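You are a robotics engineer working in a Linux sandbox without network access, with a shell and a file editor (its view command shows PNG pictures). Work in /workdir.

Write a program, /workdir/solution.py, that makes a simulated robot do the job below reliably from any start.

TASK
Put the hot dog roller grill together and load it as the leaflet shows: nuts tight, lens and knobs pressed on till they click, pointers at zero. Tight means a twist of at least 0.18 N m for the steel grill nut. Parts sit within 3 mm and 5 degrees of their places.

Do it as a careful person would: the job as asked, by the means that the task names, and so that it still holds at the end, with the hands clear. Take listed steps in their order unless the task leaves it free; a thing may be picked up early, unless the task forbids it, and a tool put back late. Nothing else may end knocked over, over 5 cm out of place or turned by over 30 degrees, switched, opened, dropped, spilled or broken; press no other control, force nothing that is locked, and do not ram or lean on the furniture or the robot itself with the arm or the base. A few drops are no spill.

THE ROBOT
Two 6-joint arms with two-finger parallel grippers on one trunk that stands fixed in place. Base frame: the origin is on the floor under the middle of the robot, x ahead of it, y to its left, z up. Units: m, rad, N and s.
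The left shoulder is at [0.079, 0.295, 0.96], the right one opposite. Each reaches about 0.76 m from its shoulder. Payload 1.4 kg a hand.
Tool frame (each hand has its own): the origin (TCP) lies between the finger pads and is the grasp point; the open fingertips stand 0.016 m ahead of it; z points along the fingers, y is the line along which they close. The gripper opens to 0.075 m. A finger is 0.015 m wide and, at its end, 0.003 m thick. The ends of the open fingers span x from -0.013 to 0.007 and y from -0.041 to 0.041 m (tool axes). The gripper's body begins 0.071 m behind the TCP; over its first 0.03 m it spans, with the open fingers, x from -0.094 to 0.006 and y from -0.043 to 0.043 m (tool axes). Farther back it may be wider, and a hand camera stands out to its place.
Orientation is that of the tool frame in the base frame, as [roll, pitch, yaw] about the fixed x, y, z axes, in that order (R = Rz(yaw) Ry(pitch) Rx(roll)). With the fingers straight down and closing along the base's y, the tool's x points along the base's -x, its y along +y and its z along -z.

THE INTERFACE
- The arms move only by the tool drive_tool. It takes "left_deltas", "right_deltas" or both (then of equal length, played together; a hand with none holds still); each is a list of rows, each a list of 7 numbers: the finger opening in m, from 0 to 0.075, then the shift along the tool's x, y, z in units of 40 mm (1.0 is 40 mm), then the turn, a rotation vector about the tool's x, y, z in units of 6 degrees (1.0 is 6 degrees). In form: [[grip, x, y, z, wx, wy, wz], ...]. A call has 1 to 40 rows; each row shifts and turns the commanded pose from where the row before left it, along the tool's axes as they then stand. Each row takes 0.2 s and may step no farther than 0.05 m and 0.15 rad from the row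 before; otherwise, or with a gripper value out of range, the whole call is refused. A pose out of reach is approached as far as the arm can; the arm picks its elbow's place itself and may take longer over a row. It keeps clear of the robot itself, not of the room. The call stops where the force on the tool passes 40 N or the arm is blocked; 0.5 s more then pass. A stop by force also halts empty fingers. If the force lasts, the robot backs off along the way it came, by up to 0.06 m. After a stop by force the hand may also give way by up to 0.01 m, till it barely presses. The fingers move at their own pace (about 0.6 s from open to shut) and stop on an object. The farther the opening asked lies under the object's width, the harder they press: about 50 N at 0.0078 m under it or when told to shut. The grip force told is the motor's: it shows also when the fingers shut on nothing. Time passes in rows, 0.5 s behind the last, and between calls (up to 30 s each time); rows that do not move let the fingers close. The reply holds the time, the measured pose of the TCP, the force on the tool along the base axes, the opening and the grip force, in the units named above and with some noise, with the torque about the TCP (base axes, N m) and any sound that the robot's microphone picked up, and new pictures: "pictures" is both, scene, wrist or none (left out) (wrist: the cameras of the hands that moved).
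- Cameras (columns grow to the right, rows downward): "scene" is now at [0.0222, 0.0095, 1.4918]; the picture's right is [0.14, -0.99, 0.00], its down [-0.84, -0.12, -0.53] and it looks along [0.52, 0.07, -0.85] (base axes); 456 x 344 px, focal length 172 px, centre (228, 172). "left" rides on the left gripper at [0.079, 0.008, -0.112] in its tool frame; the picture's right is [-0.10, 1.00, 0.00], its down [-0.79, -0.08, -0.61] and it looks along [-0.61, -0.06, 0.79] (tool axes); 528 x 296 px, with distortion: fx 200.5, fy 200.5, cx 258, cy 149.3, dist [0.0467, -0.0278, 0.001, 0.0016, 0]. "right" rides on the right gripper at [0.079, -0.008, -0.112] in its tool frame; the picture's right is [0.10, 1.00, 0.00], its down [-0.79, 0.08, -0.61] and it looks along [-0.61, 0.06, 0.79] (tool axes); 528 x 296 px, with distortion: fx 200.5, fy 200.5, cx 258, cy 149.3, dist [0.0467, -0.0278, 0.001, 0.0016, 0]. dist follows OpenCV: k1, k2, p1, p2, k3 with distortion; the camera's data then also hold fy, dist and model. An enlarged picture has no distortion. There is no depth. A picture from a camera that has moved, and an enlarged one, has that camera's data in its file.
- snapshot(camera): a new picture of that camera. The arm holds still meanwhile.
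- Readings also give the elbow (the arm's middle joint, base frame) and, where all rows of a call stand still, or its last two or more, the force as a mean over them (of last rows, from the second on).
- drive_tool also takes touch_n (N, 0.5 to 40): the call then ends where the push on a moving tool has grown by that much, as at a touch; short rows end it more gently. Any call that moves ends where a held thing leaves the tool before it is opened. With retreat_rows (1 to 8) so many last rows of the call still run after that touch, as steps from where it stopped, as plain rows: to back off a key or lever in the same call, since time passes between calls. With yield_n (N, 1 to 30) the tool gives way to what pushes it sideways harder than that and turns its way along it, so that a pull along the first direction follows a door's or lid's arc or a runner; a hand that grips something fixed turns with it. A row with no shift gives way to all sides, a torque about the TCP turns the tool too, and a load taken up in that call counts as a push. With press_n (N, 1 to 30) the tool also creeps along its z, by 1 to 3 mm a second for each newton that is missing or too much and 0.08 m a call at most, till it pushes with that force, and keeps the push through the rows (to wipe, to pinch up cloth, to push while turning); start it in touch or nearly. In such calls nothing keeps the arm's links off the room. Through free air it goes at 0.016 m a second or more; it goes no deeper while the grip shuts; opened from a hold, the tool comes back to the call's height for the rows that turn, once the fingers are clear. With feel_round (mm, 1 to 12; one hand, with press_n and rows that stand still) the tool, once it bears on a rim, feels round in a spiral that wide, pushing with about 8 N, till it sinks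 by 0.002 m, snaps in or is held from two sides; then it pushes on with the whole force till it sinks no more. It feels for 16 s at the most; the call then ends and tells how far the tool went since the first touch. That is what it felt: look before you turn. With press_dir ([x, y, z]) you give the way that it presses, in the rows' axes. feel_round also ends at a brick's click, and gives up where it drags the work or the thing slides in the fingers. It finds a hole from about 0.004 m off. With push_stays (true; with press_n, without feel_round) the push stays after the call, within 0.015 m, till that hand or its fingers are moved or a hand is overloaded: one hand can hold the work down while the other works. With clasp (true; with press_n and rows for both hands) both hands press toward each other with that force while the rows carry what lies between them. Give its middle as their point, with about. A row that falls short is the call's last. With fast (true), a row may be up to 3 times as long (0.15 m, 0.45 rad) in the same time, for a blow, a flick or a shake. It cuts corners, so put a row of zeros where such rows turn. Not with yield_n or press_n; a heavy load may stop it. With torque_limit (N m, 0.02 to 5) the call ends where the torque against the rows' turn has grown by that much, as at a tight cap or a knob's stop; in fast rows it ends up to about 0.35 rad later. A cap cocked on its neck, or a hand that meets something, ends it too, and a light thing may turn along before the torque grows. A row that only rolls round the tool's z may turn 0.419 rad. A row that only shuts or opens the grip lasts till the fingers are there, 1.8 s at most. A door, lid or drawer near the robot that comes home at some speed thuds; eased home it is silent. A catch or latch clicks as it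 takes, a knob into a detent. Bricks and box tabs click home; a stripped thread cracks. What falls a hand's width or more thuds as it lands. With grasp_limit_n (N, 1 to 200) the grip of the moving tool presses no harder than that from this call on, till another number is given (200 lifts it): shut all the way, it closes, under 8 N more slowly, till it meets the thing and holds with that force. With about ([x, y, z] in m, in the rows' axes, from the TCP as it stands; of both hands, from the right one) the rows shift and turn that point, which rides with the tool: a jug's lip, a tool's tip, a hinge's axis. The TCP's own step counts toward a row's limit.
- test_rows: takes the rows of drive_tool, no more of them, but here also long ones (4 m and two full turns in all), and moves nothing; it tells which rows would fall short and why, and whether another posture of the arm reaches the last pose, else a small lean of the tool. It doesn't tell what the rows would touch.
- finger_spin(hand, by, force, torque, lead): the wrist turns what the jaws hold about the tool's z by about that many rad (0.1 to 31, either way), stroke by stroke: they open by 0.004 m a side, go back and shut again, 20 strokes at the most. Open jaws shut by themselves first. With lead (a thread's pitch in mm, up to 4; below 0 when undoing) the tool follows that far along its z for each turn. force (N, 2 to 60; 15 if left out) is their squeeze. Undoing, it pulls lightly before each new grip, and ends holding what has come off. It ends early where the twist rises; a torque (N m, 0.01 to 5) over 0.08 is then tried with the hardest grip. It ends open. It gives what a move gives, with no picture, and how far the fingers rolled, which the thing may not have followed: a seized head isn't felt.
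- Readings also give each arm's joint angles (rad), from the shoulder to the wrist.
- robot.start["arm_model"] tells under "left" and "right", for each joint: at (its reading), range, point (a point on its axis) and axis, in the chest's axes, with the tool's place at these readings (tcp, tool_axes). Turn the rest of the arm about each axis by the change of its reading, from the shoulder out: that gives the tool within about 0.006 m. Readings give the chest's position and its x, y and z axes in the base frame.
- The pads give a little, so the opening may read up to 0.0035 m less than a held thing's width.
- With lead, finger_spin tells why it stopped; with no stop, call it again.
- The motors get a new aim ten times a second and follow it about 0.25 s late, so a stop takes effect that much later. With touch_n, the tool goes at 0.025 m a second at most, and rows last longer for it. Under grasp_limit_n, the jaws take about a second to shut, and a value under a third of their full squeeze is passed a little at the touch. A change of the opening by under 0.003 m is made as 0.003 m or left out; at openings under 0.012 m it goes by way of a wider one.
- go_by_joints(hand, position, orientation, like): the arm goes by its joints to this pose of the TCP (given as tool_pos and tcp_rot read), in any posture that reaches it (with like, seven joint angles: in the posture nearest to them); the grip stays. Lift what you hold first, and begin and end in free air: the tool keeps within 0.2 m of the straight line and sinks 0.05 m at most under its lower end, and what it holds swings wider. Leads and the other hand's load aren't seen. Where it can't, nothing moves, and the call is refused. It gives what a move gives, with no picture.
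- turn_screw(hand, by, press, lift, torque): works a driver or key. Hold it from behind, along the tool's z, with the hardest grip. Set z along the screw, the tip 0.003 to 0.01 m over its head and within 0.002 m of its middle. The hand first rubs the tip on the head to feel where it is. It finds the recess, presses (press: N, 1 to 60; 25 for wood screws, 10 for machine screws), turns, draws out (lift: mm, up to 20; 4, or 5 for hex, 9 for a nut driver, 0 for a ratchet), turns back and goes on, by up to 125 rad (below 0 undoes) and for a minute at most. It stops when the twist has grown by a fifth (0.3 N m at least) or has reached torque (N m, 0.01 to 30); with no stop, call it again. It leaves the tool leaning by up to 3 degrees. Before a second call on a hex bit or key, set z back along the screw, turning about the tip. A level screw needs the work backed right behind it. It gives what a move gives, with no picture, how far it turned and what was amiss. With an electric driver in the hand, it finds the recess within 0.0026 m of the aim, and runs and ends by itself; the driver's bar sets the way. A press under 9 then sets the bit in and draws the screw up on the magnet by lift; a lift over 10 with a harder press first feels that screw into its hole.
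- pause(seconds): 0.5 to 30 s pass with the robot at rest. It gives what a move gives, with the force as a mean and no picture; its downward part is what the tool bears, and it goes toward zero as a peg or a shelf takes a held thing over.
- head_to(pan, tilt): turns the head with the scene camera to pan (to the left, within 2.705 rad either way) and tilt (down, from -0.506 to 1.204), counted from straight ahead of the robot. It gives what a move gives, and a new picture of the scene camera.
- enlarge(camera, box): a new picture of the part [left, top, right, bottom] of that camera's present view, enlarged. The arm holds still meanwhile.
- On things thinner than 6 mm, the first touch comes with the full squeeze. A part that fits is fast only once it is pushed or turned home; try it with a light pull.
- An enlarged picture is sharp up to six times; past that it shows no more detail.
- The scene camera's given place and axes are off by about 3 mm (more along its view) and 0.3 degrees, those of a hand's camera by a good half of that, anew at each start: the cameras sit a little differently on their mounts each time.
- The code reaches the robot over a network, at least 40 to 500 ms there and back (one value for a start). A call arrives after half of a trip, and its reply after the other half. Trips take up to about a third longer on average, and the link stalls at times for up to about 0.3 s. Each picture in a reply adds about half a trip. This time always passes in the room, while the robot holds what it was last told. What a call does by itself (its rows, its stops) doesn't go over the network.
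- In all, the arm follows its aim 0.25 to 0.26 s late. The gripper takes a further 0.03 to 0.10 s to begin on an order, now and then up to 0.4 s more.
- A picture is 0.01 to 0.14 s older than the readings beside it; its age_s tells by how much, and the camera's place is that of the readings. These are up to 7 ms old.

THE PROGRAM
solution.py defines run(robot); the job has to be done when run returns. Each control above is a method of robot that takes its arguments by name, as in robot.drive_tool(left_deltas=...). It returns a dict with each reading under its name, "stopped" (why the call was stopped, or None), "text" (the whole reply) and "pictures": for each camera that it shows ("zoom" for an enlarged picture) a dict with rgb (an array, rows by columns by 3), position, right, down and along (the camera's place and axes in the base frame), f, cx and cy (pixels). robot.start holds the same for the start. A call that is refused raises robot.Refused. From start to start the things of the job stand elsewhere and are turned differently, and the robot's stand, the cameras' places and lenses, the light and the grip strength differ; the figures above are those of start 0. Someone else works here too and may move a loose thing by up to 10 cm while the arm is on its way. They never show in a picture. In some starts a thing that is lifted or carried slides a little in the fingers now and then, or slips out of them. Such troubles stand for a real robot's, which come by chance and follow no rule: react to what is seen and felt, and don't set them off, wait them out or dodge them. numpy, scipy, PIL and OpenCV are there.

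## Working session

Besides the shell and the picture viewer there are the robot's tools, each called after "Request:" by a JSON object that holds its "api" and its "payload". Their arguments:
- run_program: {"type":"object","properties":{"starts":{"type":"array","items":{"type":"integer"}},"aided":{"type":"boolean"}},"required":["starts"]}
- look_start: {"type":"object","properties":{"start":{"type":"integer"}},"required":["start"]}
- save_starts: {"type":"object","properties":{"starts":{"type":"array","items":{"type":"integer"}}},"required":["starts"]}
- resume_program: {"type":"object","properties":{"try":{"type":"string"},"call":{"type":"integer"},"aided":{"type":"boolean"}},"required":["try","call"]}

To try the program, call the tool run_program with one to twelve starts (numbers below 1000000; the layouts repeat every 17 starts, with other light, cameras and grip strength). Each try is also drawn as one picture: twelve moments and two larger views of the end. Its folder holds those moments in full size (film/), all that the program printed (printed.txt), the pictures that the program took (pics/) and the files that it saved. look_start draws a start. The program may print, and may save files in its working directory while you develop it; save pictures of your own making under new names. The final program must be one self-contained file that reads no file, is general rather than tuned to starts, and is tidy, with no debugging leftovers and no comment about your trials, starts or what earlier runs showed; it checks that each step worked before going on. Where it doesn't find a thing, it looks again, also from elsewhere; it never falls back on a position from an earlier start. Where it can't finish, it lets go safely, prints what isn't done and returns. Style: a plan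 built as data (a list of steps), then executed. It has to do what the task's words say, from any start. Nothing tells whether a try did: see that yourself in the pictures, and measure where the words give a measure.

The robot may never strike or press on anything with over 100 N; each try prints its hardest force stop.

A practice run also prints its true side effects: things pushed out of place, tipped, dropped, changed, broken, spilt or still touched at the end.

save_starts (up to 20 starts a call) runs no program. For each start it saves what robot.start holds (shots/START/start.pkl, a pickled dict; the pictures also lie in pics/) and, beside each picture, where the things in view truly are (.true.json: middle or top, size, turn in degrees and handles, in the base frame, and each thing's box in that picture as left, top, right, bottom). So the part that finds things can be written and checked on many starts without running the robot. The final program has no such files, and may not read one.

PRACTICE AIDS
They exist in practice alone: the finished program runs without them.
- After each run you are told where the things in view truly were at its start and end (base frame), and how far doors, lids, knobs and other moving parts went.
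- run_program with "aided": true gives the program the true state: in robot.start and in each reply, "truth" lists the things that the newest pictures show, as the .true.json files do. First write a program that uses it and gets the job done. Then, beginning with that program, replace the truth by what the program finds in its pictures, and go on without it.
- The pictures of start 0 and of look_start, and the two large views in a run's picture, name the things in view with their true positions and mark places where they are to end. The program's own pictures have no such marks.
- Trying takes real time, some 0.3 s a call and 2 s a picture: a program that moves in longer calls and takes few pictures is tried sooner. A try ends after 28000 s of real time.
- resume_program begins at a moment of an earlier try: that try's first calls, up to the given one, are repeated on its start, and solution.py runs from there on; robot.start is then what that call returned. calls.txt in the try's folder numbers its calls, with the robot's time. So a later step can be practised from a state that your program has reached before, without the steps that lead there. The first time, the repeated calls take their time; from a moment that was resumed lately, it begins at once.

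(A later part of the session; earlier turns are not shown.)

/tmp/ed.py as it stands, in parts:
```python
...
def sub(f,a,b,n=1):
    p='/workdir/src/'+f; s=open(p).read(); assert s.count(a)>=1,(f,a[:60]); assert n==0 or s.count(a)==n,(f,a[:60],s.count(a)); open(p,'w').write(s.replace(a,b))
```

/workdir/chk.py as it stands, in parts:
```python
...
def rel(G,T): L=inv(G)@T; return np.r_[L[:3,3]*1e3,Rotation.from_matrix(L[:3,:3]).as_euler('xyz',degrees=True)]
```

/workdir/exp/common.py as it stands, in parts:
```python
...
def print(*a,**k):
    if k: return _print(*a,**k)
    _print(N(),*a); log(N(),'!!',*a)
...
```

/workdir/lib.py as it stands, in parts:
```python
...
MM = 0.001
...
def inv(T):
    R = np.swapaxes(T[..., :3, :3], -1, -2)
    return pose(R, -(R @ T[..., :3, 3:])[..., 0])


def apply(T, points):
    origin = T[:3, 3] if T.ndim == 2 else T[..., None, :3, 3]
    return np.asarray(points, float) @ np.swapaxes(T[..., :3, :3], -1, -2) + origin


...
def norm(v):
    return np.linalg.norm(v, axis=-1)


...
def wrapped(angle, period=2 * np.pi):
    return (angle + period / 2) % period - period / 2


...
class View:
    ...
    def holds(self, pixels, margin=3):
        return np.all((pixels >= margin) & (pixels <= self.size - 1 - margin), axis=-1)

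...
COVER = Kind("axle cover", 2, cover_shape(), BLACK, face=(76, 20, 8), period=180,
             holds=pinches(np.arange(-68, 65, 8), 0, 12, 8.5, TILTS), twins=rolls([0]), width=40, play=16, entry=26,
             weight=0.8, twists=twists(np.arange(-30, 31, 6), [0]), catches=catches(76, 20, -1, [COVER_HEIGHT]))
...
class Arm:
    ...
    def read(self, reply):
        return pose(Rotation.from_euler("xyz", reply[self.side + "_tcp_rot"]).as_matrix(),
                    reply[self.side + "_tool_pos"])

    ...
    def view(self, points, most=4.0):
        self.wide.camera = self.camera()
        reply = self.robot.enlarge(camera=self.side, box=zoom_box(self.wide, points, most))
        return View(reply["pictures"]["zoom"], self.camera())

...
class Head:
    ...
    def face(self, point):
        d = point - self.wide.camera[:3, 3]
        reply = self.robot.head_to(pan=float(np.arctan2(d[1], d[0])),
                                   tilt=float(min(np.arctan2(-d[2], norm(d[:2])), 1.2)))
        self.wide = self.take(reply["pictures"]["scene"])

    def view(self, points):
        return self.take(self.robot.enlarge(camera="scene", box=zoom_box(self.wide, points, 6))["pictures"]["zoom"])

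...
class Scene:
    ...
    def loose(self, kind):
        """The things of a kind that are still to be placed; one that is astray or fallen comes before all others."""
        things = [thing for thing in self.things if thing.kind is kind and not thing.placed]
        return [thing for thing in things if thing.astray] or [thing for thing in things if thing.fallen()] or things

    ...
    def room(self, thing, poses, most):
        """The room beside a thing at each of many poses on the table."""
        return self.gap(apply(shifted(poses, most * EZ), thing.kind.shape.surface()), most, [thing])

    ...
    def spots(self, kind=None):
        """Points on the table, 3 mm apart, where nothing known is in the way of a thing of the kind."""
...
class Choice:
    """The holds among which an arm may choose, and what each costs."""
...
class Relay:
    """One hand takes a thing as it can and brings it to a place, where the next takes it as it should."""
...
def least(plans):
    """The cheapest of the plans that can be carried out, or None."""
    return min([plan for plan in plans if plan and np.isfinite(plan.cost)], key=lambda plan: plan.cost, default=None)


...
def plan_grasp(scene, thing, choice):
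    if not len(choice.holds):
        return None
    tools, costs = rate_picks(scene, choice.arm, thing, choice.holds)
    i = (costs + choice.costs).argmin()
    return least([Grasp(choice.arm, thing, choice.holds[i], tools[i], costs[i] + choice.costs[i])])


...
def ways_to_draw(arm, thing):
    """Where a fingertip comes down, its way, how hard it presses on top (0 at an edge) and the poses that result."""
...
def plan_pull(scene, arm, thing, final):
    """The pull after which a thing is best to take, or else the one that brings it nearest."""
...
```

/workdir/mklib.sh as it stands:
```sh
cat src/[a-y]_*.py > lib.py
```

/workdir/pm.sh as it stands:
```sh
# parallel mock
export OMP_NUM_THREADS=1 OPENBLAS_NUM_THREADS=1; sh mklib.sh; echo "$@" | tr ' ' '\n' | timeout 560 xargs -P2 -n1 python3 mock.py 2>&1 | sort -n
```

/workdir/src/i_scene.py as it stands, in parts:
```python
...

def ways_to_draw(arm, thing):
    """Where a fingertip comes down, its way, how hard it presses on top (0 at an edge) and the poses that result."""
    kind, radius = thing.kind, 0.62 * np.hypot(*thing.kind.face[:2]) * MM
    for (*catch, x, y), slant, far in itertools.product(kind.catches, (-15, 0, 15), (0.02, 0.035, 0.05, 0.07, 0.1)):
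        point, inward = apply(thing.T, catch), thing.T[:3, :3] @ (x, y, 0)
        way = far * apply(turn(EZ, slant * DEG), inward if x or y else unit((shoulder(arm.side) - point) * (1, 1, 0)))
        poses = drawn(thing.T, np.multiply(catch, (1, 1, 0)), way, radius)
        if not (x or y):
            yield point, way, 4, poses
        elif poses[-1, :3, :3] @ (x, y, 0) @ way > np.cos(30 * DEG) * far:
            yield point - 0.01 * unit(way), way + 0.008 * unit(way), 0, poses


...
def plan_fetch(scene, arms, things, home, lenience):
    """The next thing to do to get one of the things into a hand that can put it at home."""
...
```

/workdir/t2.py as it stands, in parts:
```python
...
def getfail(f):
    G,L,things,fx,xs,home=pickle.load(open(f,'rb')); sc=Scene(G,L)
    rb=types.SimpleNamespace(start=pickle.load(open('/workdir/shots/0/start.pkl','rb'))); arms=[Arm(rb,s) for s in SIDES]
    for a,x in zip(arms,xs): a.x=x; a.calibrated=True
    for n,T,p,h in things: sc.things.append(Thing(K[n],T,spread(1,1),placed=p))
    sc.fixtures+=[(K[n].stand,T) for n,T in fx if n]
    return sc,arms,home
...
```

```bash
cd /workdir; cat > t3.py <<'E'
from t2 import *
for f in ('/tmp/fail_4_0.pkl','/tmp/fail_11_0.pkl'):
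    scene,arms,home=getfail(f); thing=scene.loose(COVER)[0]; arm=arms[0]; kind=COVER; scene.daring=3
    print('now',scene.room(thing,thing.T[None],0.005), rel(scene.grill,thing.T))
    for point, way, push, poses in ways_to_draw(arm, thing):
        if push and 0.045<norm(way)<0.06: print((apply(inv(scene.grill),point)*1e3).round(),(way*1e3).round(),(scene.room(thing, poses[1:], 5 * MM)*1e3).round(1), rel(scene.grill,poses[-1])[[0,1,5]].round())
E
python3 t3.py | cut -c1-150 | head -40
```

```text
now [0.] [ 66.34 225.35   0.     0.     0.   101.27]
[ 77. 172.  12.] [-43.  25.   0.] [ 2.4  3.3  4.5  5.   1.3 -2.8 -5.  -5. ] [ 47. 251.  77.]
[ 77. 172.  12.] [-48.  13.   0.] [ 3.   4.4  5.   4.1  0.  -3.9 -5.  -5. ] [ 45. 238.  73.]
[ 77. 172.  12.] [-50.   0.   0.] [ 3.4  5.   5.   3.9 -0.  -2.9 -5.  -5. ] [ 44. 225.  72.]
[ 72. 199.  12.] [-44.  24.   0.] [ 0.5 -0.6 -1.4 -2.3 -5.  -5.  -5.  -5. ] [ 32. 249.  80.]
[ 72. 199.  12.] [-49.  11.   0.] [ 0.7 -0.3 -1.1 -2.6 -5.  -5.  -5.  -5. ] [ 29. 237.  77.]
[ 72. 199.  12.] [-50.  -2.   0.] [ 0.9  0.1 -0.5 -3.  -5.  -5.  -5.  -5. ] [ 28. 224.  76.]
[ 66. 225.  12.] [-45.  22.   0.] [-3.8 -5.6 -5.  -5.  -5.  -5.  -4.  -5. ] [ 21. 247. 101.]
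[ 66. 225.  12.] [-49.   9.   0.] [-4.3 -5.  -5.  -5.  -4.  -4.  -4.  -5. ] [ 17. 235. 101.]
[ 66. 225.  12.] [-50.  -4.   0.] [-4.4 -5.  -5.  -5.  -4.  -4.8 -5.  -6.2] [ 16. 222. 101.]
[ 61. 252.  12.] [-46.  20.   0.] [-5.8 -5.  -5.  -5.  -5.  -6.3 -5.  -5. ] [ 29. 248. 120.]
[ 61. 252.  12.] [-49.   7.   0.] [-6.5 -5.  -5.  -5.  -5.  -5.  -5.  -5. ] [ 26. 236. 123.]
[ 61. 252.  12.] [-50.  -6.   0.] [-6.7 -5.  -5.  -5.  -5.  -5.  -5.  -4.6] [ 27. 224. 125.]
[ 56. 279.  12.] [-47.  18.   0.] [-4.8 -5.  -5.  -4.3 -4.6 -5.  -6.3 -5. ] [ 39. 250. 123.]
[ 56. 279.  12.] [-50.   5.   0.] [-5.3 -5.  -4.3 -4.4 -5.  -5.  -5.  -5. ] [ 39. 239. 127.]
[ 56. 279.  12.] [-49.  -8.   0.] [-5.3 -5.  -4.3 -5.  -5.  -5.8 -5.  -5. ] [ 41. 228. 129.]
now [0.] [ 66.39 213.47   0.     0.     0.   108.74]
[ 84. 162.  12.] [-45.  22.   0.] [ 5.   5.   5.   5.   5.   5.   4.4 -1. ] [ 44. 239.  85.]
[ 84. 162.  12.] [-49.  10.   0.] [ 5.   5.   5.   5.   5.   5.   1.6 -3. ] [ 43. 227.  81.]
[ 84. 162.  12.] [-50.  -3.   0.] [ 4.1  4.7  5.   5.   5.   5.   2.6 -1.8] [ 44. 214.  80.]
[ 75. 188.  12.] [-46.  21.   0.] [ 3.4  1.7  0.4 -0.9 -2.  -2.9 -4.7 -5. ] [ 30. 236.  88.]
[ 75. 188.  12.] [-49.   8.   0.] [ 3.7  2.3  1.2  0.2 -0.6 -2.3 -5.  -5. ] [ 28. 223.  85.]
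[ 75. 188.  12.] [-50.  -5.   0.] [ 3.3  3.   2.1  1.4  0.7 -2.5 -5.  -5. ] [ 28. 210.  84.]
[ 66. 213.  12.] [-46.  19.   0.] [-0.4 -5.  -5.  -5.  -5.  -5.  -5.  -5. ] [ 20. 232. 109.]
[ 66. 213.  12.] [-50.   6.   0.] [-0.8 -6.1 -5.  -5.  -5.  -5.  -4.3 -5.9] [ 17. 220. 109.]
[ 66. 213.  12.] [-50.  -7.   0.] [-0.9 -7.1 -5.  -5.  -5.  -5.  -4.  -4.6] [ 17. 207. 109.]
[ 58. 239.  12.] [-47.  17.   0.] [-2.2 -5.4 -5.  -5.  -5.  -5.  -5.  -5. ] [ 27. 234. 126.]
[ 58. 239.  12.] [-50.   4.   0.] [-2.8 -5.  -5.  -4.  -5.  -6.5 -5.  -5. ] [ 25. 222. 130.]
[ 58. 239.  12.] [-49.  -9.   0.] [-2.9 -5.  -5.  -4.7 -5.  -5.  -5.  -4.6] [ 27. 210. 132.]
[ 49. 265.  12.] [-48.  15.   0.] [-1.3 -6.8 -5.  -5.  -5.  -5.  -6.8 -4.5] [ 36. 237. 129.]
[ 49. 265.  12.] [-50.   2.   0.] [-1.7 -6.4 -5.  -5.  -4.5 -5.  -4.8 -5. ] [ 37. 227. 133.]
[ 49. 265.  12.] [-49. -11.   0.] [-1.6 -6.6 -5.  -5.  -5.  -5.  -5.  -5. ] [ 40. 216. 136.]
```

```bash
cd /workdir; python3 - <<'E'
import sys; sys.path.insert(0,'/tmp')
from ed import sub
sub('i_scene.py','''def ways_to_draw(arm, thing):
    """Where a fingertip comes down, its way, how hard it presses on top (0 at an edge) and the poses that result."""
    kind, radius = thing.kind, 0.62 * np.hypot(*thing.kind.face[:2]) * MM
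    for (*catch, x, y), slant, far in itertools.product(kind.catches, (-15, 0, 15), (0.02, 0.035, 0.05, 0.07, 0.1)):
        point, inward = apply(thing.T, catch), thing.T[:3, :3] @ (x, y, 0)
''','''def ways_to_draw(arm, thing, anywhere):
    """Where a fingertip comes down, its way, how hard it presses on top (0 at an edge) and the poses that result."""
    kind, radius = thing.kind, 0.62 * np.hypot(*thing.kind.face[:2]) * MM
    slants = range(-180, 180, 15) if anywhere else (-15, 0, 15)
    for (*catch, x, y), slant, far in itertools.product(kind.catches, slants, (0.02, 0.035, 0.05, 0.07, 0.1)):
        if (x or y) and abs(slant) > 15:
            continue
        point, inward = apply(thing.T, catch), thing.T[:3, :3] @ (x, y, 0)
''')
sub('i_scene.py','in ways_to_draw(arm, thing):','in ways_to_draw(arm, thing, scene.daring > 0):')
E
sh mklib.sh; cat > t3.py <<'E'
from t2 import *
def show(G,T): return rel(G,T)[[0,1,5]].round()
for f in ('/tmp/fail_4_0.pkl','/tmp/fail_11_0.pkl'):
    scene,arms,home=getfail(f); thing=scene.loose(COVER)[0]
    for it in range(4):
      for scene.daring in (0,1.5,3):
        t0=time.time(); p=plan_fetch(scene,arms,[thing],home,2*it); print(f,scene.daring,type(p).__name__,f'{time.time()-t0:.0f}s',(show(scene.grill,p.end),p.push,p.cost) if isinstance(p,Pull) else p.cost if p else None)
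        if p: break
      if not isinstance(p,Pull): break
      thing.T=p.end
E
timeout 500 python3 t3.py | cut -c1-150 | head -40
```

```text
/tmp/fail_4_0.pkl 0 NoneType 7s None
/tmp/fail_4_0.pkl 1.5 Pull 24s (array([108., 292.,  63.]), 4, np.float64(26.98085324959709))
/tmp/fail_4_0.pkl 0 Relay 2s 14.509552189933874
/tmp/fail_11_0.pkl 0 NoneType 8s None
/tmp/fail_11_0.pkl 1.5 Pull 25s (array([ 66., 248., 103.]), 4, np.float64(25.0512561572574))
/tmp/fail_11_0.pkl 0 Relay 2s 20.8106241531728
```

```bash
cd /workdir; sh mklib.sh; awk 'length>120{print FILENAME": "FNR": "length}' src/[a-y]_*.py; python3 -m pyflakes lib.py 2>&1 | head; python3 - <<'E'
import ast,re
s=open('lib.py').read(); t=ast.parse(s); names=[]
for n in ast.walk(t):
    if isinstance(n,(ast.FunctionDef,ast.ClassDef)): names.append(n.name)
    elif isinstance(n,ast.Name) and isinstance(n.ctx,ast.Store): names.append(n.id)
    elif isinstance(n,ast.Attribute) and isinstance(n.ctx,ast.Store): names.append(n.attr)
    elif isinstance(n,ast.alias): names.append(n.asname or n.name)
    elif isinstance(n,ast.arg): names.append(n.arg)
print([n for n in set(names) if len(re.findall(r'\b'+re.escape(n)+r'\b',s))<2])
E
cat src/a_geom.py src/d_vision.py src/h_head.py
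```

```text
src/f_kinds.py: 31: 121
src/f_kinds.py: 162: 121
src/g_arm.py: 183: 123
src/h_head.py: 25: 121
src/i_scene.py: 315: 121
src/i_scene.py: 454: 121
python3.13: No module named pyflakes
['wrapped']
"""Assemble the hot dog roller grill and load it.

The head camera finds the grill and its parts by fitting edge models to enlarged pictures. The hand
cameras correct the arms' own readings against the same models, and guide each grasp and each fit.
The job is the list of steps that make_plan returns; run works through it.
"""
import itertools
from contextlib import contextmanager, suppress
from dataclasses import dataclass, field, replace

import cv2
import numpy as np
from scipy.spatial import ConvexHull
from scipy.spatial.transform import Rotation

MM = 0.001
DEG = np.pi / 180
EX, EY, EZ = np.eye(3)
SIGNS = (1, -1)
SIDEWAYS = np.array([1, 1, 0, 0, 0, 0])  # the level shifts of a nudge


# ---------------------------------------------------------------- poses (4 x 4 matrices, or stacks of them)

def skew(v):
    return np.array([[0, -v[2], v[1]], [v[2], 0, -v[0]], [-v[1], v[0], 0]], float)


def pose(R=np.eye(3), p=(0, 0, 0)):
    R, p = np.asarray(R, float), np.asarray(p, float)
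    T = np.zeros(np.broadcast_shapes(R.shape[:-2], p.shape[:-1]) + (4, 4))
    T[..., :3, :3], T[..., :3, 3], T[..., 3, 3] = R, p, 1
    return T


def turn(axis, angle):
    K, a = skew(axis), np.asarray(angle, float)[..., None, None]
    return pose(np.eye(3) + np.sin(a) * K + (1 - np.cos(a)) * (K @ K))


def at(x=0.0, y=0.0, z=0.0):
    return pose(p=np.stack(np.broadcast_arrays(x, y, z), axis=-1))


def inv(T):
    R = np.swapaxes(T[..., :3, :3], -1, -2)
    return pose(R, -(R @ T[..., :3, 3:])[..., 0])


def apply(T, points):
    origin = T[:3, 3] if T.ndim == 2 else T[..., None, :3, 3]
    return np.asarray(points, float) @ np.swapaxes(T[..., :3, :3], -1, -2) + origin


def shifted(T, d):
    return pose(T[..., :3, :3], T[..., :3, 3] + d)


def nudged(T, d):
    """T shifted by d[:3] and turned by d[3:] about its own origin, along the outer axes."""
    d = np.array(d, float)
    return pose(Rotation.from_rotvec(d[..., 3:]).as_matrix() @ T[..., :3, :3], T[..., :3, 3] + d[..., :3])


def offset(A, B):
    """The nudge that takes pose A to pose B."""
    R = B[..., :3, :3] @ np.swapaxes(A[..., :3, :3], -1, -2)
    return np.concatenate([B[..., :3, 3] - A[..., :3, 3], Rotation.from_matrix(R).as_rotvec()], axis=-1)


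def norm(v):
    return np.linalg.norm(v, axis=-1)


def unit(v):
    return np.asarray(v, float) / np.maximum(norm(v), 1e-12)[..., None]


def across(axis):
    """Two unit vectors at right angles to an axis and to each other."""
    u = unit(np.cross(axis, EX if abs(axis[0]) < 0.9 * norm(axis) else EY))
    return u, np.cross(unit(axis), u)


def heading(T):
    return np.arctan2(T[..., 1, 0], T[..., 0, 0])


def level(T, z):
    """The upright pose at height z with the place and heading of T."""
    return at(T[..., 0, 3], T[..., 1, 3], z) @ turn(EZ, heading(T))


def wrapped(angle, period=2 * np.pi):
    return (angle + period / 2) % period - period / 2


def spread(shift_mm, turn_deg, axes=np.eye(4)):
    """Covariance of a pose from its standard deviations, which hold along the given axes."""
    A = np.kron(np.eye(2), axes[:3, :3]) * np.r_[np.ones(3) * shift_mm * MM, np.ones(3) * turn_deg * DEG]
    return A @ A.T


def grid(*ranges):
    """All combinations of the ranges' values, as one flat array per range."""
    return [a.ravel() for a in np.meshgrid(*[np.asarray(r, float) for r in ranges], indexing="ij")]


# ---------------------------------------------------------------- fitting shapes to pictures

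def camera_pose(picture):
    axes = np.array([picture["right"], picture["down"], picture["along"]], float).T
    return pose(Rotation.from_matrix(axes).as_matrix(), picture["position"])


class View:
    """One picture without distortion, and the pose of its camera in the frame of the work.

    Screens are (shape, pose, margin) of whatever may hide things.
    """

    def __init__(self, picture, camera=None):
        self.camera = camera_pose(picture) if camera is None else camera
        self.f = picture["f"]
        self.centre = np.array([picture["cx"], picture["cy"]]) - 0.5
        self.rgb = np.ascontiguousarray(picture["rgb"][..., :3])
        if picture.get("dist") is not None:
            K = np.array([[self.f, 0, self.centre[0]], [0, self.f, self.centre[1]], [0, 0, 1]])
            size = self.rgb.shape[1::-1]
            maps = cv2.initUndistortRectifyMap(K, np.array(picture["dist"], float), None, K, size, cv2.CV_32FC1)
            self.rgb = cv2.remap(self.rgb, *maps, cv2.INTER_LINEAR, borderMode=cv2.BORDER_REPLICATE)
        self.size = np.array(self.rgb.shape[1::-1])
        mix = np.array([[0.33, 0.5, 0.17], [0.6, -0.6, 0], [0.35, 0.35, -0.7]], np.float32)
        tone = 255 * (self.rgb.astype(np.float32) / 255) ** 0.8
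        self.image = cv2.GaussianBlur(tone @ mix.T, (0, 0), 0.8)
        self.maps, self.screens = {}, []

    def by_colour(self):
        """Leave brightness out from now on, so that only changes of colour make edges."""
        self.image[..., 0], self.maps = 0, {}

    def project(self, points):
        c = apply(inv(self.camera), points)
        return c[..., :2] / np.maximum(c[..., 2:], 1e-3) * self.f + self.centre

    def rays(self, pixels):
        d = (np.asarray(pixels, float) - self.centre) / self.f
        return np.concatenate([d, np.ones_like(d[..., :1])], axis=-1) @ self.camera[:3, :3].T

    def at_height(self, pixels, z):
        d = self.rays(pixels)
        return self.camera[:3, 3] + d * ((z - self.camera[2, 3]) / d[..., 2:])

    def holds(self, pixels, margin=3):
        return np.all((pixels >= margin) & (pixels <= self.size - 1 - margin), axis=-1)

    def hidden(self, points, screens=()):
        """Which points lie behind the given screens or the view's own."""
        hidden = np.zeros(len(points), bool)
        for shape, T, margin in [*screens, *self.screens]:
            hidden[~hidden] = shape.hides(apply(inv(T), self.camera[:3, 3]), apply(inv(T), points[~hidden]), margin)
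        return hidden

    def sample(self, image, pixels):
        flat = pixels.reshape(len(pixels), -1, 2).astype(np.float32)
        out = cv2.remap(image, flat[..., 0], flat[..., 1], cv2.INTER_LINEAR, borderMode=cv2.BORDER_REPLICATE)
        return out.reshape(pixels.shape[:-1] + image.shape[2:])

    def edge_maps(self, reach):
        """For each of 12 directions, how clear an edge across it lies near each pixel (0 to 1)."""
        if None not in self.maps:
            gx, gy = (cv2.Sobel(self.image, cv2.CV_32F, i, 1 - i) / 8 for i in (1, 0))
            xx, xy, yy = (cv2.GaussianBlur((a * b).sum(axis=2), (0, 0), 1.0)
                          for a, b in ((gx, gx), (gx, gy), (gy, gy)))
            strength = np.sqrt(np.hypot(xx - yy, 2 * xy))
            angle = 0.5 * np.arctan2(2 * xy, xx - yy)
            crest = strength / (cv2.dilate(strength, np.ones((5, 5), np.uint8)) + 0.3)
            clear = crest ** 2 * strength ** 2 / (strength ** 2 + 6.0)
            self.maps[None] = [clear * np.cos(angle - k * np.pi / 12) ** 16 for k in range(12)]
        if reach not in self.maps:
            disc = cv2.getStructuringElement(cv2.MORPH_ELLIPSE, (2 * reach + 1,) * 2)
            self.maps[reach] = np.array([cv2.GaussianBlur(cv2.dilate(m, disc), (0, 0), 0.5 + 0.6 * reach)
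                                         for m in self.maps[None]])
        return self.maps[reach]

    def normals(self, points, steps):
        pixels = self.project(points)
        along = self.project(points + steps) - pixels
        return pixels, unit(along[..., ::-1] * (1, -1)), norm(along)

    def visible(self, shape, T, screens=(), spacing=5.0):
        """Evenly spaced edge points of the shape at T that this picture shows, in the shape's frame."""
        eye = apply(inv(T), self.camera[:3, 3])
        points, steps = shape.edges(eye)
        pixels, _, length = self.normals(apply(T, points), steps @ T[:3, :3].T)
        ahead = apply(inv(self.camera) @ T, points)[:, 2] > 0.02
        run = np.cumsum(length * (self.holds(pixels) & ahead)) // spacing
        keep = np.flatnonzero(np.diff(run, prepend=0) > 0)
        keep = keep[~shape.hides(eye, points[keep], -0.15 * MM)]
        keep = keep[~self.hidden(apply(T, points[keep]), screens)]
        return points[keep], steps[keep]

    def nearest_edges(self, pixels, normals, reach):
        """Along each normal: how far off the likeliest edge lies, and how clear it is (0 to 1)."""
        n = int(np.ceil(reach)) + 2
        s = np.arange(-n, n + 1.0)
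        tangents = normals[:, ::-1] * (1, -1)
        patch = self.sample(self.image, pixels[:, None, None] + s[:, None, None] * normals[:, None, None]
                            + np.array([-1.5, 0, 1.5])[:, None] * tangents[:, None, None])
        profile = patch.mean(axis=2)
        slope = norm(profile[:, 2:] - profile[:, :-2]) / 2
        askew = norm(patch[:, 2:-2, 2] - patch[:, 2:-2, 0]) / 3
        before, here, after = slope[:, :-2], slope[:, 1:-1], slope[:, 2:]
        clear = here ** 2 / (here ** 2 + 6.0) * (here >= before) * (here > after) * (askew < 0.6 * here)
        place = s[2:-2] + 0.5 * (after - before) / np.maximum(2 * here - before - after, 1e-6) * (clear > 0)
        best = np.argmax(clear * here ** 0.3 * np.exp(-2 * (place / reach) ** 2), axis=1)
        rows = np.arange(len(pixels))
        return place[rows, best], clear[rows, best] * self.holds(pixels)


@dataclass
class Fit:
    """A pose found in pictures."""
    T: np.ndarray
    covariance: np.ndarray
    share: float  # of its edges that the pictures bear out
    count: int  # of the points on those edges


def rate_poses(shape, poses, views, screens=(), reach=2, spacing=8.0, like=None):
    """How well the edges of the shape meet the pictures' edges at each of many like poses."""
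    total, count = np.zeros(len(poses)), 0
    for view in views:
        points, steps = view.visible(shape, poses[len(poses) // 2] if like is None else like, screens, spacing)
        if not len(points):
            continue
        maps = view.edge_maps(reach)
        for i in range(0, len(poses), 2000):
            turns = poses[i:i + 2000, :3, :3].transpose(0, 2, 1)
            pixels, normals, _ = view.normals(points @ turns + poses[i:i + 2000, None, :3, 3], steps @ turns)
            k = np.rint(np.arctan2(normals[..., 1], normals[..., 0]) * 12 / np.pi).astype(int) % 12
            u, v = np.clip(np.rint(pixels), 0, view.size - 1).astype(int).transpose(2, 0, 1)
            total[i:i + 2000] += np.where(view.holds(pixels), maps[k, v, u], 0.2).sum(axis=1)
        count += len(points)
    return total / max(count, 1)


def refine(shape, T, views, prior, covariance, screens=(), reaches=(8, 6, 4, 3, 2.5, 2, 2), spacing=5.0):
    """Pull the shape's edges onto the pictures' edges, from T on, held near the prior pose."""
    weight_of_prior = np.linalg.inv(covariance)
    for i, reach in enumerate(reaches):
        if i % 3 == 0:
            seen = [view.visible(shape, T, screens, spacing) for view in views]
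        rows, errors, clears = [np.zeros((0, 6))], [np.zeros(0)], [np.zeros(0)]
        for view, (points, steps) in zip(views, seen):
            if len(points):
                world = apply(T, points)
                pixels, normals, _ = view.normals(world, steps @ T[:3, :3].T)
                error, clear = view.nearest_edges(pixels, normals, reach)
                rows.append(pixel_rates(view, world, pixels, normals, T[:3, 3]))
                errors.append(error)
                clears.append(clear)
        J, error, clear = np.concatenate(rows), np.concatenate(errors), np.concatenate(clears)
        away, d = offset(prior, T), np.zeros(6)
        for _ in range(4):
            left = error - J @ d
            w = clear / (1 + (left / (0.35 * reach)) ** 2) ** 2 / (0.6 * reach) ** 2
            information = J.T @ (J * w[:, None]) + weight_of_prior
            d = np.linalg.solve(information, J.T @ (w * error) - weight_of_prior @ away)
        T = nudged(T, d)
    share = np.mean(clear * np.exp(-(left / 1.2) ** 2)) if len(error) else 0.0
    return Fit(T, np.linalg.inv(information), share, len(error))


def pixel_rates(view, points, pixels, normals, centre):
    """How each pixel moves along its normal as the points are nudged about centre."""
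    R = view.camera[:3, :3]
    depth = (points - view.camera[:3, 3]) @ R[:, 2]
    pull = np.c_[normals * view.f, -((pixels - view.centre) * normals).sum(axis=1)] / depth[:, None] @ R.T
    return np.c_[pull, np.cross(points - centre, pull)]


def locate(shape, prior, covariance, views, screens=(), enough=0.72, samples=2000):
    """Search the poses that the covariance allows around the prior, and refine the best of them."""
    first = refine(shape, prior, views, prior, covariance, screens)
    if first.share >= enough or not first.count:
        return first
    random = np.random.default_rng(0)
    values, vectors = np.linalg.eigh(covariance)
    root = vectors * np.sqrt(np.maximum(values, 0))
    kept = np.zeros((1, 6))
    for scale, reach in ((1.0, 6), (0.4, 3), (0.15, 2)):
        z = np.r_[kept, kept[random.integers(len(kept), size=samples)] + scale * random.normal(size=(samples, 6))]
        poses = nudged(prior, z @ root.T)
        score = rate_poses(shape, poses, views, screens, reach, 14.0, prior) - 0.003 * (z ** 2).sum(axis=1)
        best = np.argsort(-score)[:20]
        kept = z[best]
    fits = [refine(shape, T, views, prior, covariance, screens) for T in poses[best[:3]]]
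    whiten = np.linalg.inv(root)
    return max([first, *fits], key=lambda fit: fit.share - 0.003 * norm(whiten @ offset(prior, fit.T)) ** 2)


def zoom_box(wide, points, most):
    """The part of a wide view, of its own proportions, that shows the points; at most so many times enlarged."""
    points = points[apply(inv(wide.camera), points)[:, 2] > 0.02]
    pixels = np.clip(wide.project(points), 0, wide.size) if len(points) else np.array([(0, 0), wide.size])
    low, high = pixels.min(axis=0), pixels.max(axis=0)
    size = wide.size * np.clip(((high - low) / wide.size).max(), 1 / most, 0.9)
    corner = np.clip((low + high - size) / 2, 0, wide.size - size)
    return [int(c) for c in (*corner, *(corner + size))]


def padded(points, margin):
    return (np.reshape(points, (-1, 1, 3)) + margin * np.r_[np.eye(3), -np.eye(3)]).reshape(-1, 3)


def stitch(views, frame, x, y):
    """One picture, from straight above at 1 mm a pixel, of the ranges x and y of a frame, out of views with one eye."""
    eye = apply(inv(frame), views[0].camera[:3, 3])
    rows, columns = np.arange(x[1], x[0], -MM), np.arange(y[1], y[0], -MM)
    points = apply(frame, np.c_[tuple(grid(rows, columns, [0]))]).reshape(len(rows), -1, 3)
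    total, weight = np.zeros(points.shape, np.float32), np.full(points.shape[:2] + (1,), 1e-6, np.float32)
    for view in views:
        pixels = view.project(points)
        inside = np.minimum(pixels, view.size - 1 - pixels).min(axis=2, keepdims=True).clip(0, 60) ** 2
        total += inside * view.sample(view.rgb, pixels)
        weight += inside
    picture = dict(rgb=(total / weight).astype(np.uint8), f=eye[2] / MM,
                   cx=(y[1] - eye[1]) / MM + 0.5, cy=(x[1] - eye[0]) / MM + 0.5)
    return View(picture, frame @ pose(np.array([-EY, -EX, -EZ]).T, eye))


# ---------------------------------------------------------------- the head camera

class Head:
    """The scene camera. Its pictures define the frame of the work, levelled by the grill."""

    def __init__(self, robot):
        self.robot, self.fix = robot, np.eye(4)
        self.wide = View(robot.start["pictures"]["scene"])

    def take(self, picture):
        return View(picture, camera_pose(picture) @ self.fix)

    def face(self, point):
        d = point - self.wide.camera[:3, 3]
        reply = self.robot.head_to(pan=float(np.arctan2(d[1], d[0])),
                                   tilt=float(min(np.arctan2(-d[2], norm(d[:2])), 1.2)))
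        self.wide = self.take(reply["pictures"]["scene"])

    def view(self, points):
        return self.take(self.robot.enlarge(camera="scene", box=zoom_box(self.wide, points, 6))["pictures"]["zoom"])

    def tiles(self, leaflet):
        """Enlarged pictures of the table before and beside the leaflet."""
        square = np.c_[tuple(grid((-0.16, 0, 0.16), (-0.17, 0, 0.17), [0]))]
        return [self.view(apply(leaflet, square + (x, y, 0))) for y in (-0.45, -0.15, 0.15, 0.45) for x in (-0.24, 0.04)]

    def find_leaflet(self, grill):
        """The pose of the leaflet, which stands behind the grill."""
        behind = grill @ at(x=0.12)
        view = self.view(padded(apply(behind, LEAFLET.corners[0]), 0.03))
        return locate(LEAFLET, behind, spread((15, 10, 0.2), (0.1, 0.1, 4), behind), [view], [(GRILL, grill, 0)]).T

    def find_grill(self):
        """The pose of the grill. The head turns until it shows, faces it, and then stays as it is."""
        for point in ((0.55, 0, TABLE_Z), (0.45, -0.35, TABLE_Z), (0.45, 0.35, TABLE_Z)):
            self.face(point)
            grill = self.spot_grill()
            if grill is not None:
                self.face(grill[:3, 3])
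                return self.level_by(grill)
        raise Trouble("the grill is not to be seen")

    def spot_grill(self):
        """The pose of the grill at the first red patch that its edges fit, or None."""
        red, green, _ = np.moveaxis(self.wide.rgb.astype(float) + 1, -1, 0)
        mask = cv2.morphologyEx((red > 2.3 * green).astype(np.uint8), cv2.MORPH_CLOSE, np.ones((5, 5)))
        _, _, stats, centres = cv2.connectedComponentsWithStats(mask)
        for i in 1 + np.argsort(-stats[1:, cv2.CC_STAT_AREA])[:3]:
            middle = self.wide.at_height(centres[i], TABLE_Z + 0.04)
            view = self.view(padded(middle, 0.2))
            x, y = grid(*[np.arange(-0.07, 0.071, 0.005)] * 2)
            best = []
            for yaw in np.arctan2(middle[1], middle[0]) + np.arange(-90, 91, 3) * DEG:
                poses = at(middle[0] + x, middle[1] + y, TABLE_Z) @ turn(EZ, yaw)
                score = rate_poses(GRILL, poses, [view], reach=3, spacing=25)
                best.append((score.max(), poses[score.argmax()]))
            fits = [locate(GRILL, T, spread((5, 5, 4), (0.3, 0.3, 2)), [view])
                    for _, T in sorted(best, key=lambda b: -b[0])[:3]]
            fit = max(fits, key=lambda f: f.share)
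            if fit.share > 0.45:
                return fit.T
        return None

    def level_by(self, grill):
        """Measure the grill closely, and set the camera so that it stands level on the table. Returns its pose."""
        view, doubt = self.view(apply(grill, np.concatenate(GRILL.corners))), spread((5, 5, 4), (0.3, 0.3, 2))
        T = locate(GRILL, level(grill, TABLE_Z), doubt, [view], enough=1, samples=4000).T
        T = refine(GRILL, T, [view], level(T, TABLE_Z), doubt).T
        change = level(T, TABLE_Z) @ inv(T)
        self.fix = inv(view.camera) @ change @ view.camera
        self.wide.camera = change @ self.wide.camera
        return level(T, TABLE_Z)
```

```bash
cd /workdir; time DX=-15 DQ=-3 ONLY=pan,roller,cover,guard,wiener,nut,knob,lens sh pm.sh 2 5 15 3 7 0 10 12 | sed 's/  */ /g'
```

```text
0 |pan RELAY r7 r7 |rol l5 l5 l5 l4 l4 |cov l9 PULL l10 |nut l3 r3 |len l4 |kno l3 r3 |gua r4 |wie l11D r8 r6 r4 t 754 cpu 30
2 |pan PULL l10 |rol l2 l3 l3 l3 l3 |cov l3 l9 |nut l2 l2 |len l3 |kno l3 l3 |gua RELAYair r5 l4 |wie l2 l3 l5 l10 t 710 cpu 38
3 |pan RELAY r7 r6 |rol l6 l5 l5 l5 l4 |cov l9 RELAYair l15 r3 |nut l3 r3 |len r3 |kno l3 r3 |gua r4 |wie r9D r7 r5 r4 t 753 cpu 26
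5 |pan r5 |rol r2 r3 r3 r3 r3 |cov r4 r7 |nut r2 r2 |len r3 |kno r3 r3 |gua r5 |wie r2 r2 r2 r3 t 635 cpu 25
7 |pan r6 |rol l5 l5 l5 l4 l4 |cov l9 PULL l10 |nut l3 r3 |len l4 |kno l3 r3 |gua r4 |wie l10D r8 r6 r4 t 747 cpu 19
10 |pan r8 |rol l5 l5 l5 l4 l4 |cov l5 l10 |nut l3 r3 |len l4 |kno l3 r3 |gua r4 |wie r11D r8 r6 r4 t 695 cpu 19
12 |pan RELAYair r4 l6 |rol l4 l5 l4 l4 l3 |cov l4 PULLtop l6 |nut l2 l3 |len l3 |kno l3 l3 |gua r9 |wie l10 l6 l6 l7 t 732 cpu 25
15 |pan r5 |rol r2 r3 r3 r3 r4 |cov r6 PULL r5 |nut r2 r2 |len r3 |kno r3 r4 |gua r3 |wie r2 r2 r2 r2 t 658 cpu 96
real	2m31.324s
user	4m40.719s
sys	0m1.467s
```

```bash
cd /workdir; grep -n "wrapped" exp/*.py | head -3; for d in runs/036_* runs/034_*; do echo $d $(stat -c %y $d/first.pkl | cut -c12-19) $(stat -c %y $d/trace.txt | cut -c12-19) $(tail -1 $d/printed.txt); done; head -5 runs/036_start84/calls.txt | cut -c1-250; for p in "f_kinds.py 31" "f_kinds.py 162" "g_arm.py 183" "h_head.py 25" "i_scene.py 315" "i_scene.py 454"; do set -- $p; sed -n "$2p" src/$1; done; cat exp/e13.py
```

```text
exp/e12.py:5:    mid=angles[np.argmax(arm.solve(tools)[1])]; rel=wrapped(angles-mid); ok=rel[np.isfinite(c)]; hi,lo=min(ok.max(),50*DEG),max(ok.min(),-50*DEG); say('range',F([ok.min()/DEG,ok.max()/DEG],0))
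exp/e12.py:14:            log(N(),'turn',F(L[:3,3]*1e3),'lag',F(wrapped(heading(L)-mid-b)/DEG),'tilt',F(L[:2,2]/DEG),'F',F(arm.force),'M',F(arm.moment,2),f'w {arm.width*1e3:.1f}')
runs/036_start77 09:06:07 10:26:10 #1320 END t 2181 cpu 152
runs/036_start80 09:06:07 10:35:08 #1265 END t 2686 cpu 275
runs/036_start84 09:06:00 10:09:32 #1008 END t 1701 cpu 119
runs/036_start87 09:06:01 09:42:45 #559 END t 1213 cpu 301
runs/034_start78 06:11:55 06:58:30 #1052 END t 1720 cpu 100
runs/034_start79 06:11:55 07:03:52 #984 END t 2043 cpu 116
runs/034_start81 06:11:54 07:45:47 #1989 END t 3842 cpu 599
runs/034_start82 06:11:55 06:58:01 #1036 END t 1696 cpu 139
1 3.0 s drive_tool
2 6.2 s drive_tool
3 7.4 s head_to
4 7.7 s enlarge
5 12.4 s head_to
    """Points (x, y, z) where a fingertip can catch a rectangle, and the way (x, y) that it then moves them, if fixed."""
    """The poses of up to count things of the kind at some of the spots. Those in a row or a known stand are likelier."""
        """Tell the robot the aim outright: drive sends only steps, and the robot's sum of them may have come to differ."""
        return [self.view(apply(leaflet, square + (x, y, 0))) for y in (-0.45, -0.15, 0.15, 0.45) for x in (-0.24, 0.04)]
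                    grasp, cost = plan_grasp(scene, thing, Choice(giver, first.holds[[i]], first.costs[[i]])), grasp.cost
    return least(plan_pull(scene, arm, thing, final) for thing, arm, final in ways if arm is final.arm) or grasp or relay
def run(robot):
    robot=Rec(robot); job=begin(robot); job.survey(); sc=job.scene
    say([sum(t.kind is k for t in sc.things) for k in KINDS]); go(job,make_plan())
```

```bash
cd /workdir; python3 - <<'E'
import sys; sys.path.insert(0,'/tmp')
from ed import sub
sub('a_geom.py','''def wrapped(angle, period=2 * np.pi):
    return (angle + period / 2) % period - period / 2


''','')
sub('f_kinds.py','"""Points (x, y, z) where a fingertip can catch a rectangle, and the way (x, y) that it then moves them, if fixed."""','"""Points (x, y, z) where a fingertip can catch a rectangle, and the way (x, y) that it moves them, if fixed."""')
sub('f_kinds.py','"""The poses of up to count things of the kind at some of the spots. Those in a row or a known stand are likelier."""','"""The poses of up to count things of the kind at the spots. Those in a row or in a known stand are likelier."""')
sub('g_arm.py','''"""Tell the robot the aim outright: drive sends only steps, and the robot's sum of them may have come to differ."""''','''"""Tell the robot the aim outright: drive sends only steps, and the robot's sum of them may differ."""''')
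sub('h_head.py','''        return [self.view(apply(leaflet, square + (x, y, 0))) for y in (-0.45, -0.15, 0.15, 0.45) for x in (-0.24, 0.04)]
''','''        middles = [(x, y, 0) for y in (-0.45, -0.15, 0.15, 0.45) for x in (-0.24, 0.04)]
        return [self.view(apply(leaflet, square + middle)) for middle in middles]
''')
sub('i_scene.py','''                    grasp, cost = plan_grasp(scene, thing, Choice(giver, first.holds[[i]], first.costs[[i]])), grasp.cost
                    relays.append(Relay(grasp, tools[i], second, in_air, first.costs[i] + costs[i] + cost))
''','''                    pick = plan_grasp(scene, thing, Choice(giver, first.holds[[i]], first.costs[[i]]))
                    relays.append(Relay(pick, tools[i], second, in_air, first.costs[i] + costs[i] + grasp.cost))
''')
sub('i_scene.py','''    return least(plan_pull(scene, arm, thing, final) for thing, arm, final in ways if arm is final.arm) or grasp or relay
''','''    pull = least(plan_pull(scene, arm, thing, final) for thing, arm, final in ways if arm is final.arm)
    return pull or grasp or relay
''')
E
grep -n "wrapped" exp/rec.py exp/common.py mock2.py; sh mk.sh e13; awk 'length>120' lib.py | wc -l; time python3 mock2.py 0 "roller 1,left nut,lens,left knob,wiener 1,drip" 2>&1 | tail -8
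```

```text
0
/tmp/mock23276
293
#2 !! [1, 4, 2, 5, 2, 2, 1, 1]
#230 !! END t 291 cpu 22
99
#2 [1, 4, 2, 5, 2, 2, 1, 1]
#230 END t 291 cpu 22
real	0m15.947s
user	0m21.957s
sys	0m0.523s
```

Request:
{"api": "run_program", "payload": {"starts": [85,88,92,83]}}

```text
start 85: the program ran to its end; ended at 1815 s after 1091 calls; force stops 0; side effects: none; picture: runs/037_start85/film.png
truly, at the start (base frame, m): roller grill middle [0.57, 0.015, 0.795], turned -90.0 degrees; black drip pan middle [0.71, -0.352, 0.748], turned -79.0 degrees; grill roller middle [0.462, 0.427, 0.76], turned 2.0 degrees; grill roller middle [0.463, 0.377, 0.76], turned 2.0 degrees; grill roller middle [0.465, 0.327, 0.76], turned 2.0 degrees; grill roller middle [0.467, 0.277, 0.76], turned 2.0 degrees; grill roller middle [0.469, 0.225, 0.76], turned 2.0 degrees; axle cover middle [0.644, 0.314, 0.746], turned -6.0 degrees; axle cover middle [0.768, 0.317, 0.746], turned 57.0 degrees; splash guard middle [0.475, -0.403, 0.782], turned -7.0 degrees; smoked wiener middle [0.468, -0.174, 0.756], turned 0.0 degrees; smoked wiener middle [0.468, -0.224, 0.756], turned 0.0 degrees; smoked wiener middle [0.468, -0.277, 0.756], turned 0.0 degrees; smoked wiener middle [0.468, -0.324, 0.756], turned 0.0 degrees; steel grill nut middle [0.425, 0.138, 0.749], turned -26.0 degrees; grill knob middle [0.367, 0.066, 0.751], turned -109.0 degrees
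truly, at the end (base frame, m): roller grill middle [0.569, 0.015, 0.795], turned -90.0 degrees; black drip pan middle [0.595, 0.015, 0.793], turned 90.0 degrees; grill roller middle [0.657, 0.014, 0.816], turned -90.0 degrees; grill roller middle [0.535, 0.014, 0.816], turned -90.0 degrees; grill roller middle [0.625, 0.016, 0.816], turned -90.0 degrees; grill roller middle [0.596, 0.014, 0.816], turned -90.0 degrees; grill roller middle [0.565, 0.015, 0.816], turned -90.0 degrees; axle cover middle [0.595, -0.098, 0.831], turned -90.0 degrees; axle cover middle [0.595, 0.127, 0.831], turned 90.0 degrees; splash guard middle [0.51, 0.016, 0.825], turned 90.0 degrees; smoked wiener middle [0.641, 0.014, 0.829], turned 90.0 degrees; smoked wiener middle [0.61, 0.013, 0.83], turned 90.0 degrees; smoked wiener middle [0.55, 0.015, 0.83], turned 90.0 degrees; smoked wiener middle [0.58, 0.013, 0.83], turned 90.0 degrees; steel grill nut middle [0.596, -0.097, 0.846], turned -97.0 degrees; grill knob middle [0.482, 0.07, 0.796], turned -90.0 degrees
#15 [1, 4, 2, 5, 2, 2, 1, 1]
#228 roller 5: the roller isn't where it was
#286 left axle cover: stopped in row 6 (left hand): the held thing left the tool; the commanded pose is now the measured one
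#296 left axle cover: the axle cover isn't where it was
#322 left axle cover: the axle cover doesn't show in the fingers as it should
#1091 END t 1814 cpu 151

start 88: the program ran to its end; ended at 1768 s after 994 calls; force stops 0; side effects: none; picture: runs/037_start88/film.png
truly, at the start (base frame, m): roller grill middle [0.569, -0.035, 0.795], turned -90.0 degrees; black drip pan middle [0.753, -0.339, 0.748], turned 167.0 degrees; grill roller middle [0.474, 0.353, 0.76], turned -2.0 degrees; grill roller middle [0.472, 0.303, 0.76], turned -2.0 degrees; grill roller middle [0.47, 0.253, 0.76], turned -2.0 degrees; grill roller middle [0.469, 0.203, 0.76], turned -2.0 degrees; grill roller middle [0.467, 0.152, 0.76], turned -2.0 degrees; axle cover middle [0.649, 0.364, 0.746], turned 173.0 degrees; axle cover middle [0.773, 0.347, 0.746], turned 77.0 degrees; splash guard middle [0.482, -0.463, 0.782], turned 1.0 degrees; smoked wiener middle [0.475, -0.217, 0.756], turned 2.0 degrees; smoked wiener middle [0.476, -0.267, 0.756], turned 2.0 degrees; smoked wiener middle [0.478, -0.32, 0.756], turned 2.0 degrees; smoked wiener middle [0.48, -0.367, 0.756], turned 2.0 degrees; steel grill nut middle [0.4, 0.088, 0.749], turned -24.0 degrees; grill knob middle [0.43, 0.03, 0.751], turned -86.0 degrees
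truly, at the end (base frame, m): roller grill middle [0.569, -0.035, 0.795], turned -90.0 degrees; black drip pan middle [0.597, -0.037, 0.793], turned -90.0 degrees; grill roller middle [0.565, -0.035, 0.816], turned -90.0 degrees; grill roller middle [0.596, -0.036, 0.816], turned -90.0 degrees; grill roller middle [0.535, -0.034, 0.816], turned -90.0 degrees; grill roller middle [0.625, -0.035, 0.816], turned -90.0 degrees; grill roller middle [0.656, -0.036, 0.816], turned -90.0 degrees; axle cover middle [0.595, 0.077, 0.831], turned 90.0 degrees; axle cover middle [0.595, -0.148, 0.831], turned -90.0 degrees; splash guard middle [0.511, -0.036, 0.825], turned 90.0 degrees; smoked wiener middle [0.61, -0.036, 0.83], turned 90.0 degrees; smoked wiener middle [0.55, -0.036, 0.83], turned 90.0 degrees; smoked wiener middle [0.581, -0.036, 0.83], turned 90.0 degrees; smoked wiener middle [0.641, -0.036, 0.83], turned 90.0 degrees; steel grill nut middle [0.596, 0.077, 0.846], turned 25.0 degrees; grill knob middle [0.482, 0.02, 0.796], turned -88.0 degrees
#15 [1, 4, 2, 5, 2, 2, 1, 1]
#298 right axle cover: the axle cover isn't where it was
#994 END t 1767 cpu 137

start 92: the program ran to its end; ended at 1989 s after 1093 calls; force stops 0; side effects: none; picture: runs/037_start92/film.png
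truly, at the start (base frame, m): roller grill middle [0.57, 0.015, 0.795], turned -90.0 degrees; black drip pan middle [0.678, -0.288, 0.748], turned -165.0 degrees; grill roller middle [0.477, 0.395, 0.76], turned -1.0 degrees; grill roller middle [0.476, 0.345, 0.76], turned -1.0 degrees; grill roller middle [0.476, 0.295, 0.76], turned -1.0 degrees; grill roller middle [0.475, 0.245, 0.76], turned -1.0 degrees; grill roller middle [0.474, 0.194, 0.76], turned -1.0 degrees; axle cover middle [0.635, 0.252, 0.746], turned 9.0 degrees; axle cover middle [0.744, 0.392, 0.746], turned -164.0 degrees; splash guard middle [0.454, -0.39, 0.782], turned 4.0 degrees; smoked wiener middle [0.445, -0.169, 0.756], turned 0.0 degrees; smoked wiener middle [0.445, -0.219, 0.756], turned 0.0 degrees; smoked wiener middle [0.445, -0.272, 0.756], turned 0.0 degrees; smoked wiener middle [0.445, -0.319, 0.756], turned 0.0 degrees; steel grill nut middle [0.409, 0.142, 0.749], turned -99.0 degrees; grill knob middle [0.402, 0.078, 0.751], turned 98.0 degrees
truly, at the end (base frame, m): roller grill middle [0.569, 0.015, 0.795], turned -90.0 degrees; black drip pan middle [0.597, 0.015, 0.793], turned -90.0 degrees; grill roller middle [0.656, 0.015, 0.816], turned -90.0 degrees; grill roller middle [0.535, 0.014, 0.816], turned -90.0 degrees; grill roller middle [0.626, 0.015, 0.816], turned -90.0 degrees; grill roller middle [0.595, 0.016, 0.816], turned -90.0 degrees; grill roller middle [0.566, 0.016, 0.816], turned -90.0 degrees; axle cover middle [0.596, 0.127, 0.831], turned 91.0 degrees; axle cover middle [0.596, -0.098, 0.831], turned -90.0 degrees; splash guard middle [0.511, 0.015, 0.825], turned 90.0 degrees; smoked wiener middle [0.641, 0.015, 0.83], turned -90.0 degrees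; smoked wiener middle [0.611, 0.014, 0.83], turned 90.0 degrees; smoked wiener middle [0.581, 0.015, 0.831], turned 90.0 degrees; smoked wiener middle [0.551, 0.014, 0.83], turned 90.0 degrees; steel grill nut middle [0.596, -0.097, 0.846], turned -170.0 degrees; grill knob middle [0.482, 0.07, 0.796], turned -90.0 degrees
#15 [1, 4, 2, 5, 2, 2, 1, 1]
#1093 END t 1988 cpu 125

start 83: the program ran to its end; ended at 1956 s after 1134 calls; force stops 0; side effects: none; picture: runs/037_start83/film.png
truly, at the start (base frame, m): roller grill middle [0.407, -0.34, 0.795], turned -85.0 degrees; black drip pan middle [0.592, -0.653, 0.748], turned -65.0 degrees; grill roller middle [0.421, 0.09, 0.76], turned -12.0 degrees; grill roller middle [0.41, 0.041, 0.76], turned -12.0 degrees; grill roller middle [0.4, -0.008, 0.76], turned -12.0 degrees; grill roller middle [0.39, -0.057, 0.76], turned -12.0 degrees; grill roller middle [0.38, -0.107, 0.76], turned -12.0 degrees; axle cover middle [0.625, -0.093, 0.746], turned 89.0 degrees; axle cover middle [0.607, 0.069, 0.746], turned 142.0 degrees; splash guard middle [0.33, -0.757, 0.782], turned 1.0 degrees; smoked wiener middle [0.326, -0.527, 0.756], turned 4.0 degrees; smoked wiener middle [0.329, -0.577, 0.756], turned 4.0 degrees; smoked wiener middle [0.333, -0.63, 0.756], turned 4.0 degrees; smoked wiener middle [0.336, -0.677, 0.756], turned 4.0 degrees; steel grill nut middle [0.215, -0.216, 0.749], turned -155.0 degrees; grill knob middle [0.252, -0.289, 0.751], turned -101.0 degrees
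truly, at the end (base frame, m): roller grill middle [0.407, -0.34, 0.795], turned -85.0 degrees; black drip pan middle [0.434, -0.337, 0.793], turned -85.0 degrees; grill roller middle [0.373, -0.344, 0.816], turned -85.0 degrees; grill roller middle [0.402, -0.341, 0.816], turned -85.0 degrees; grill roller middle [0.434, -0.337, 0.816], turned -85.0 degrees; grill roller middle [0.464, -0.335, 0.816], turned -85.0 degrees; grill roller middle [0.493, -0.332, 0.816], turned -85.0 degrees; axle cover middle [0.444, -0.449, 0.831], turned 95.0 degrees; axle cover middle [0.424, -0.226, 0.831], turned 95.0 degrees; splash guard middle [0.347, -0.344, 0.825], turned -85.0 degrees; smoked wiener middle [0.387, -0.341, 0.83], turned -85.0 degrees; smoked wiener middle [0.478, -0.333, 0.83], turned -85.0 degrees; smoked wiener middle [0.448, -0.335, 0.83], turned -85.0 degrees; smoked wiener middle [0.418, -0.338, 0.829], turned -85.0 degrees; steel grill nut middle [0.443, -0.449, 0.846], turned 13.0 degrees; grill knob middle [0.324, -0.402, 0.796], turned -83.0 degrees
#16 [1, 4, 2, 5, 2, 2, 1, 1]
#102 drip pan: the drip pan doesn't go into its place
#181 drip pan: the drip pan doesn't go into its place
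#308 drip pan: the drip pan doesn't go into its place
#953 splash guard: stopped in row 6 (right hand): the held thing left the tool; the commanded pose is now the measured one
#1134 END t 1955 cpu 241
```

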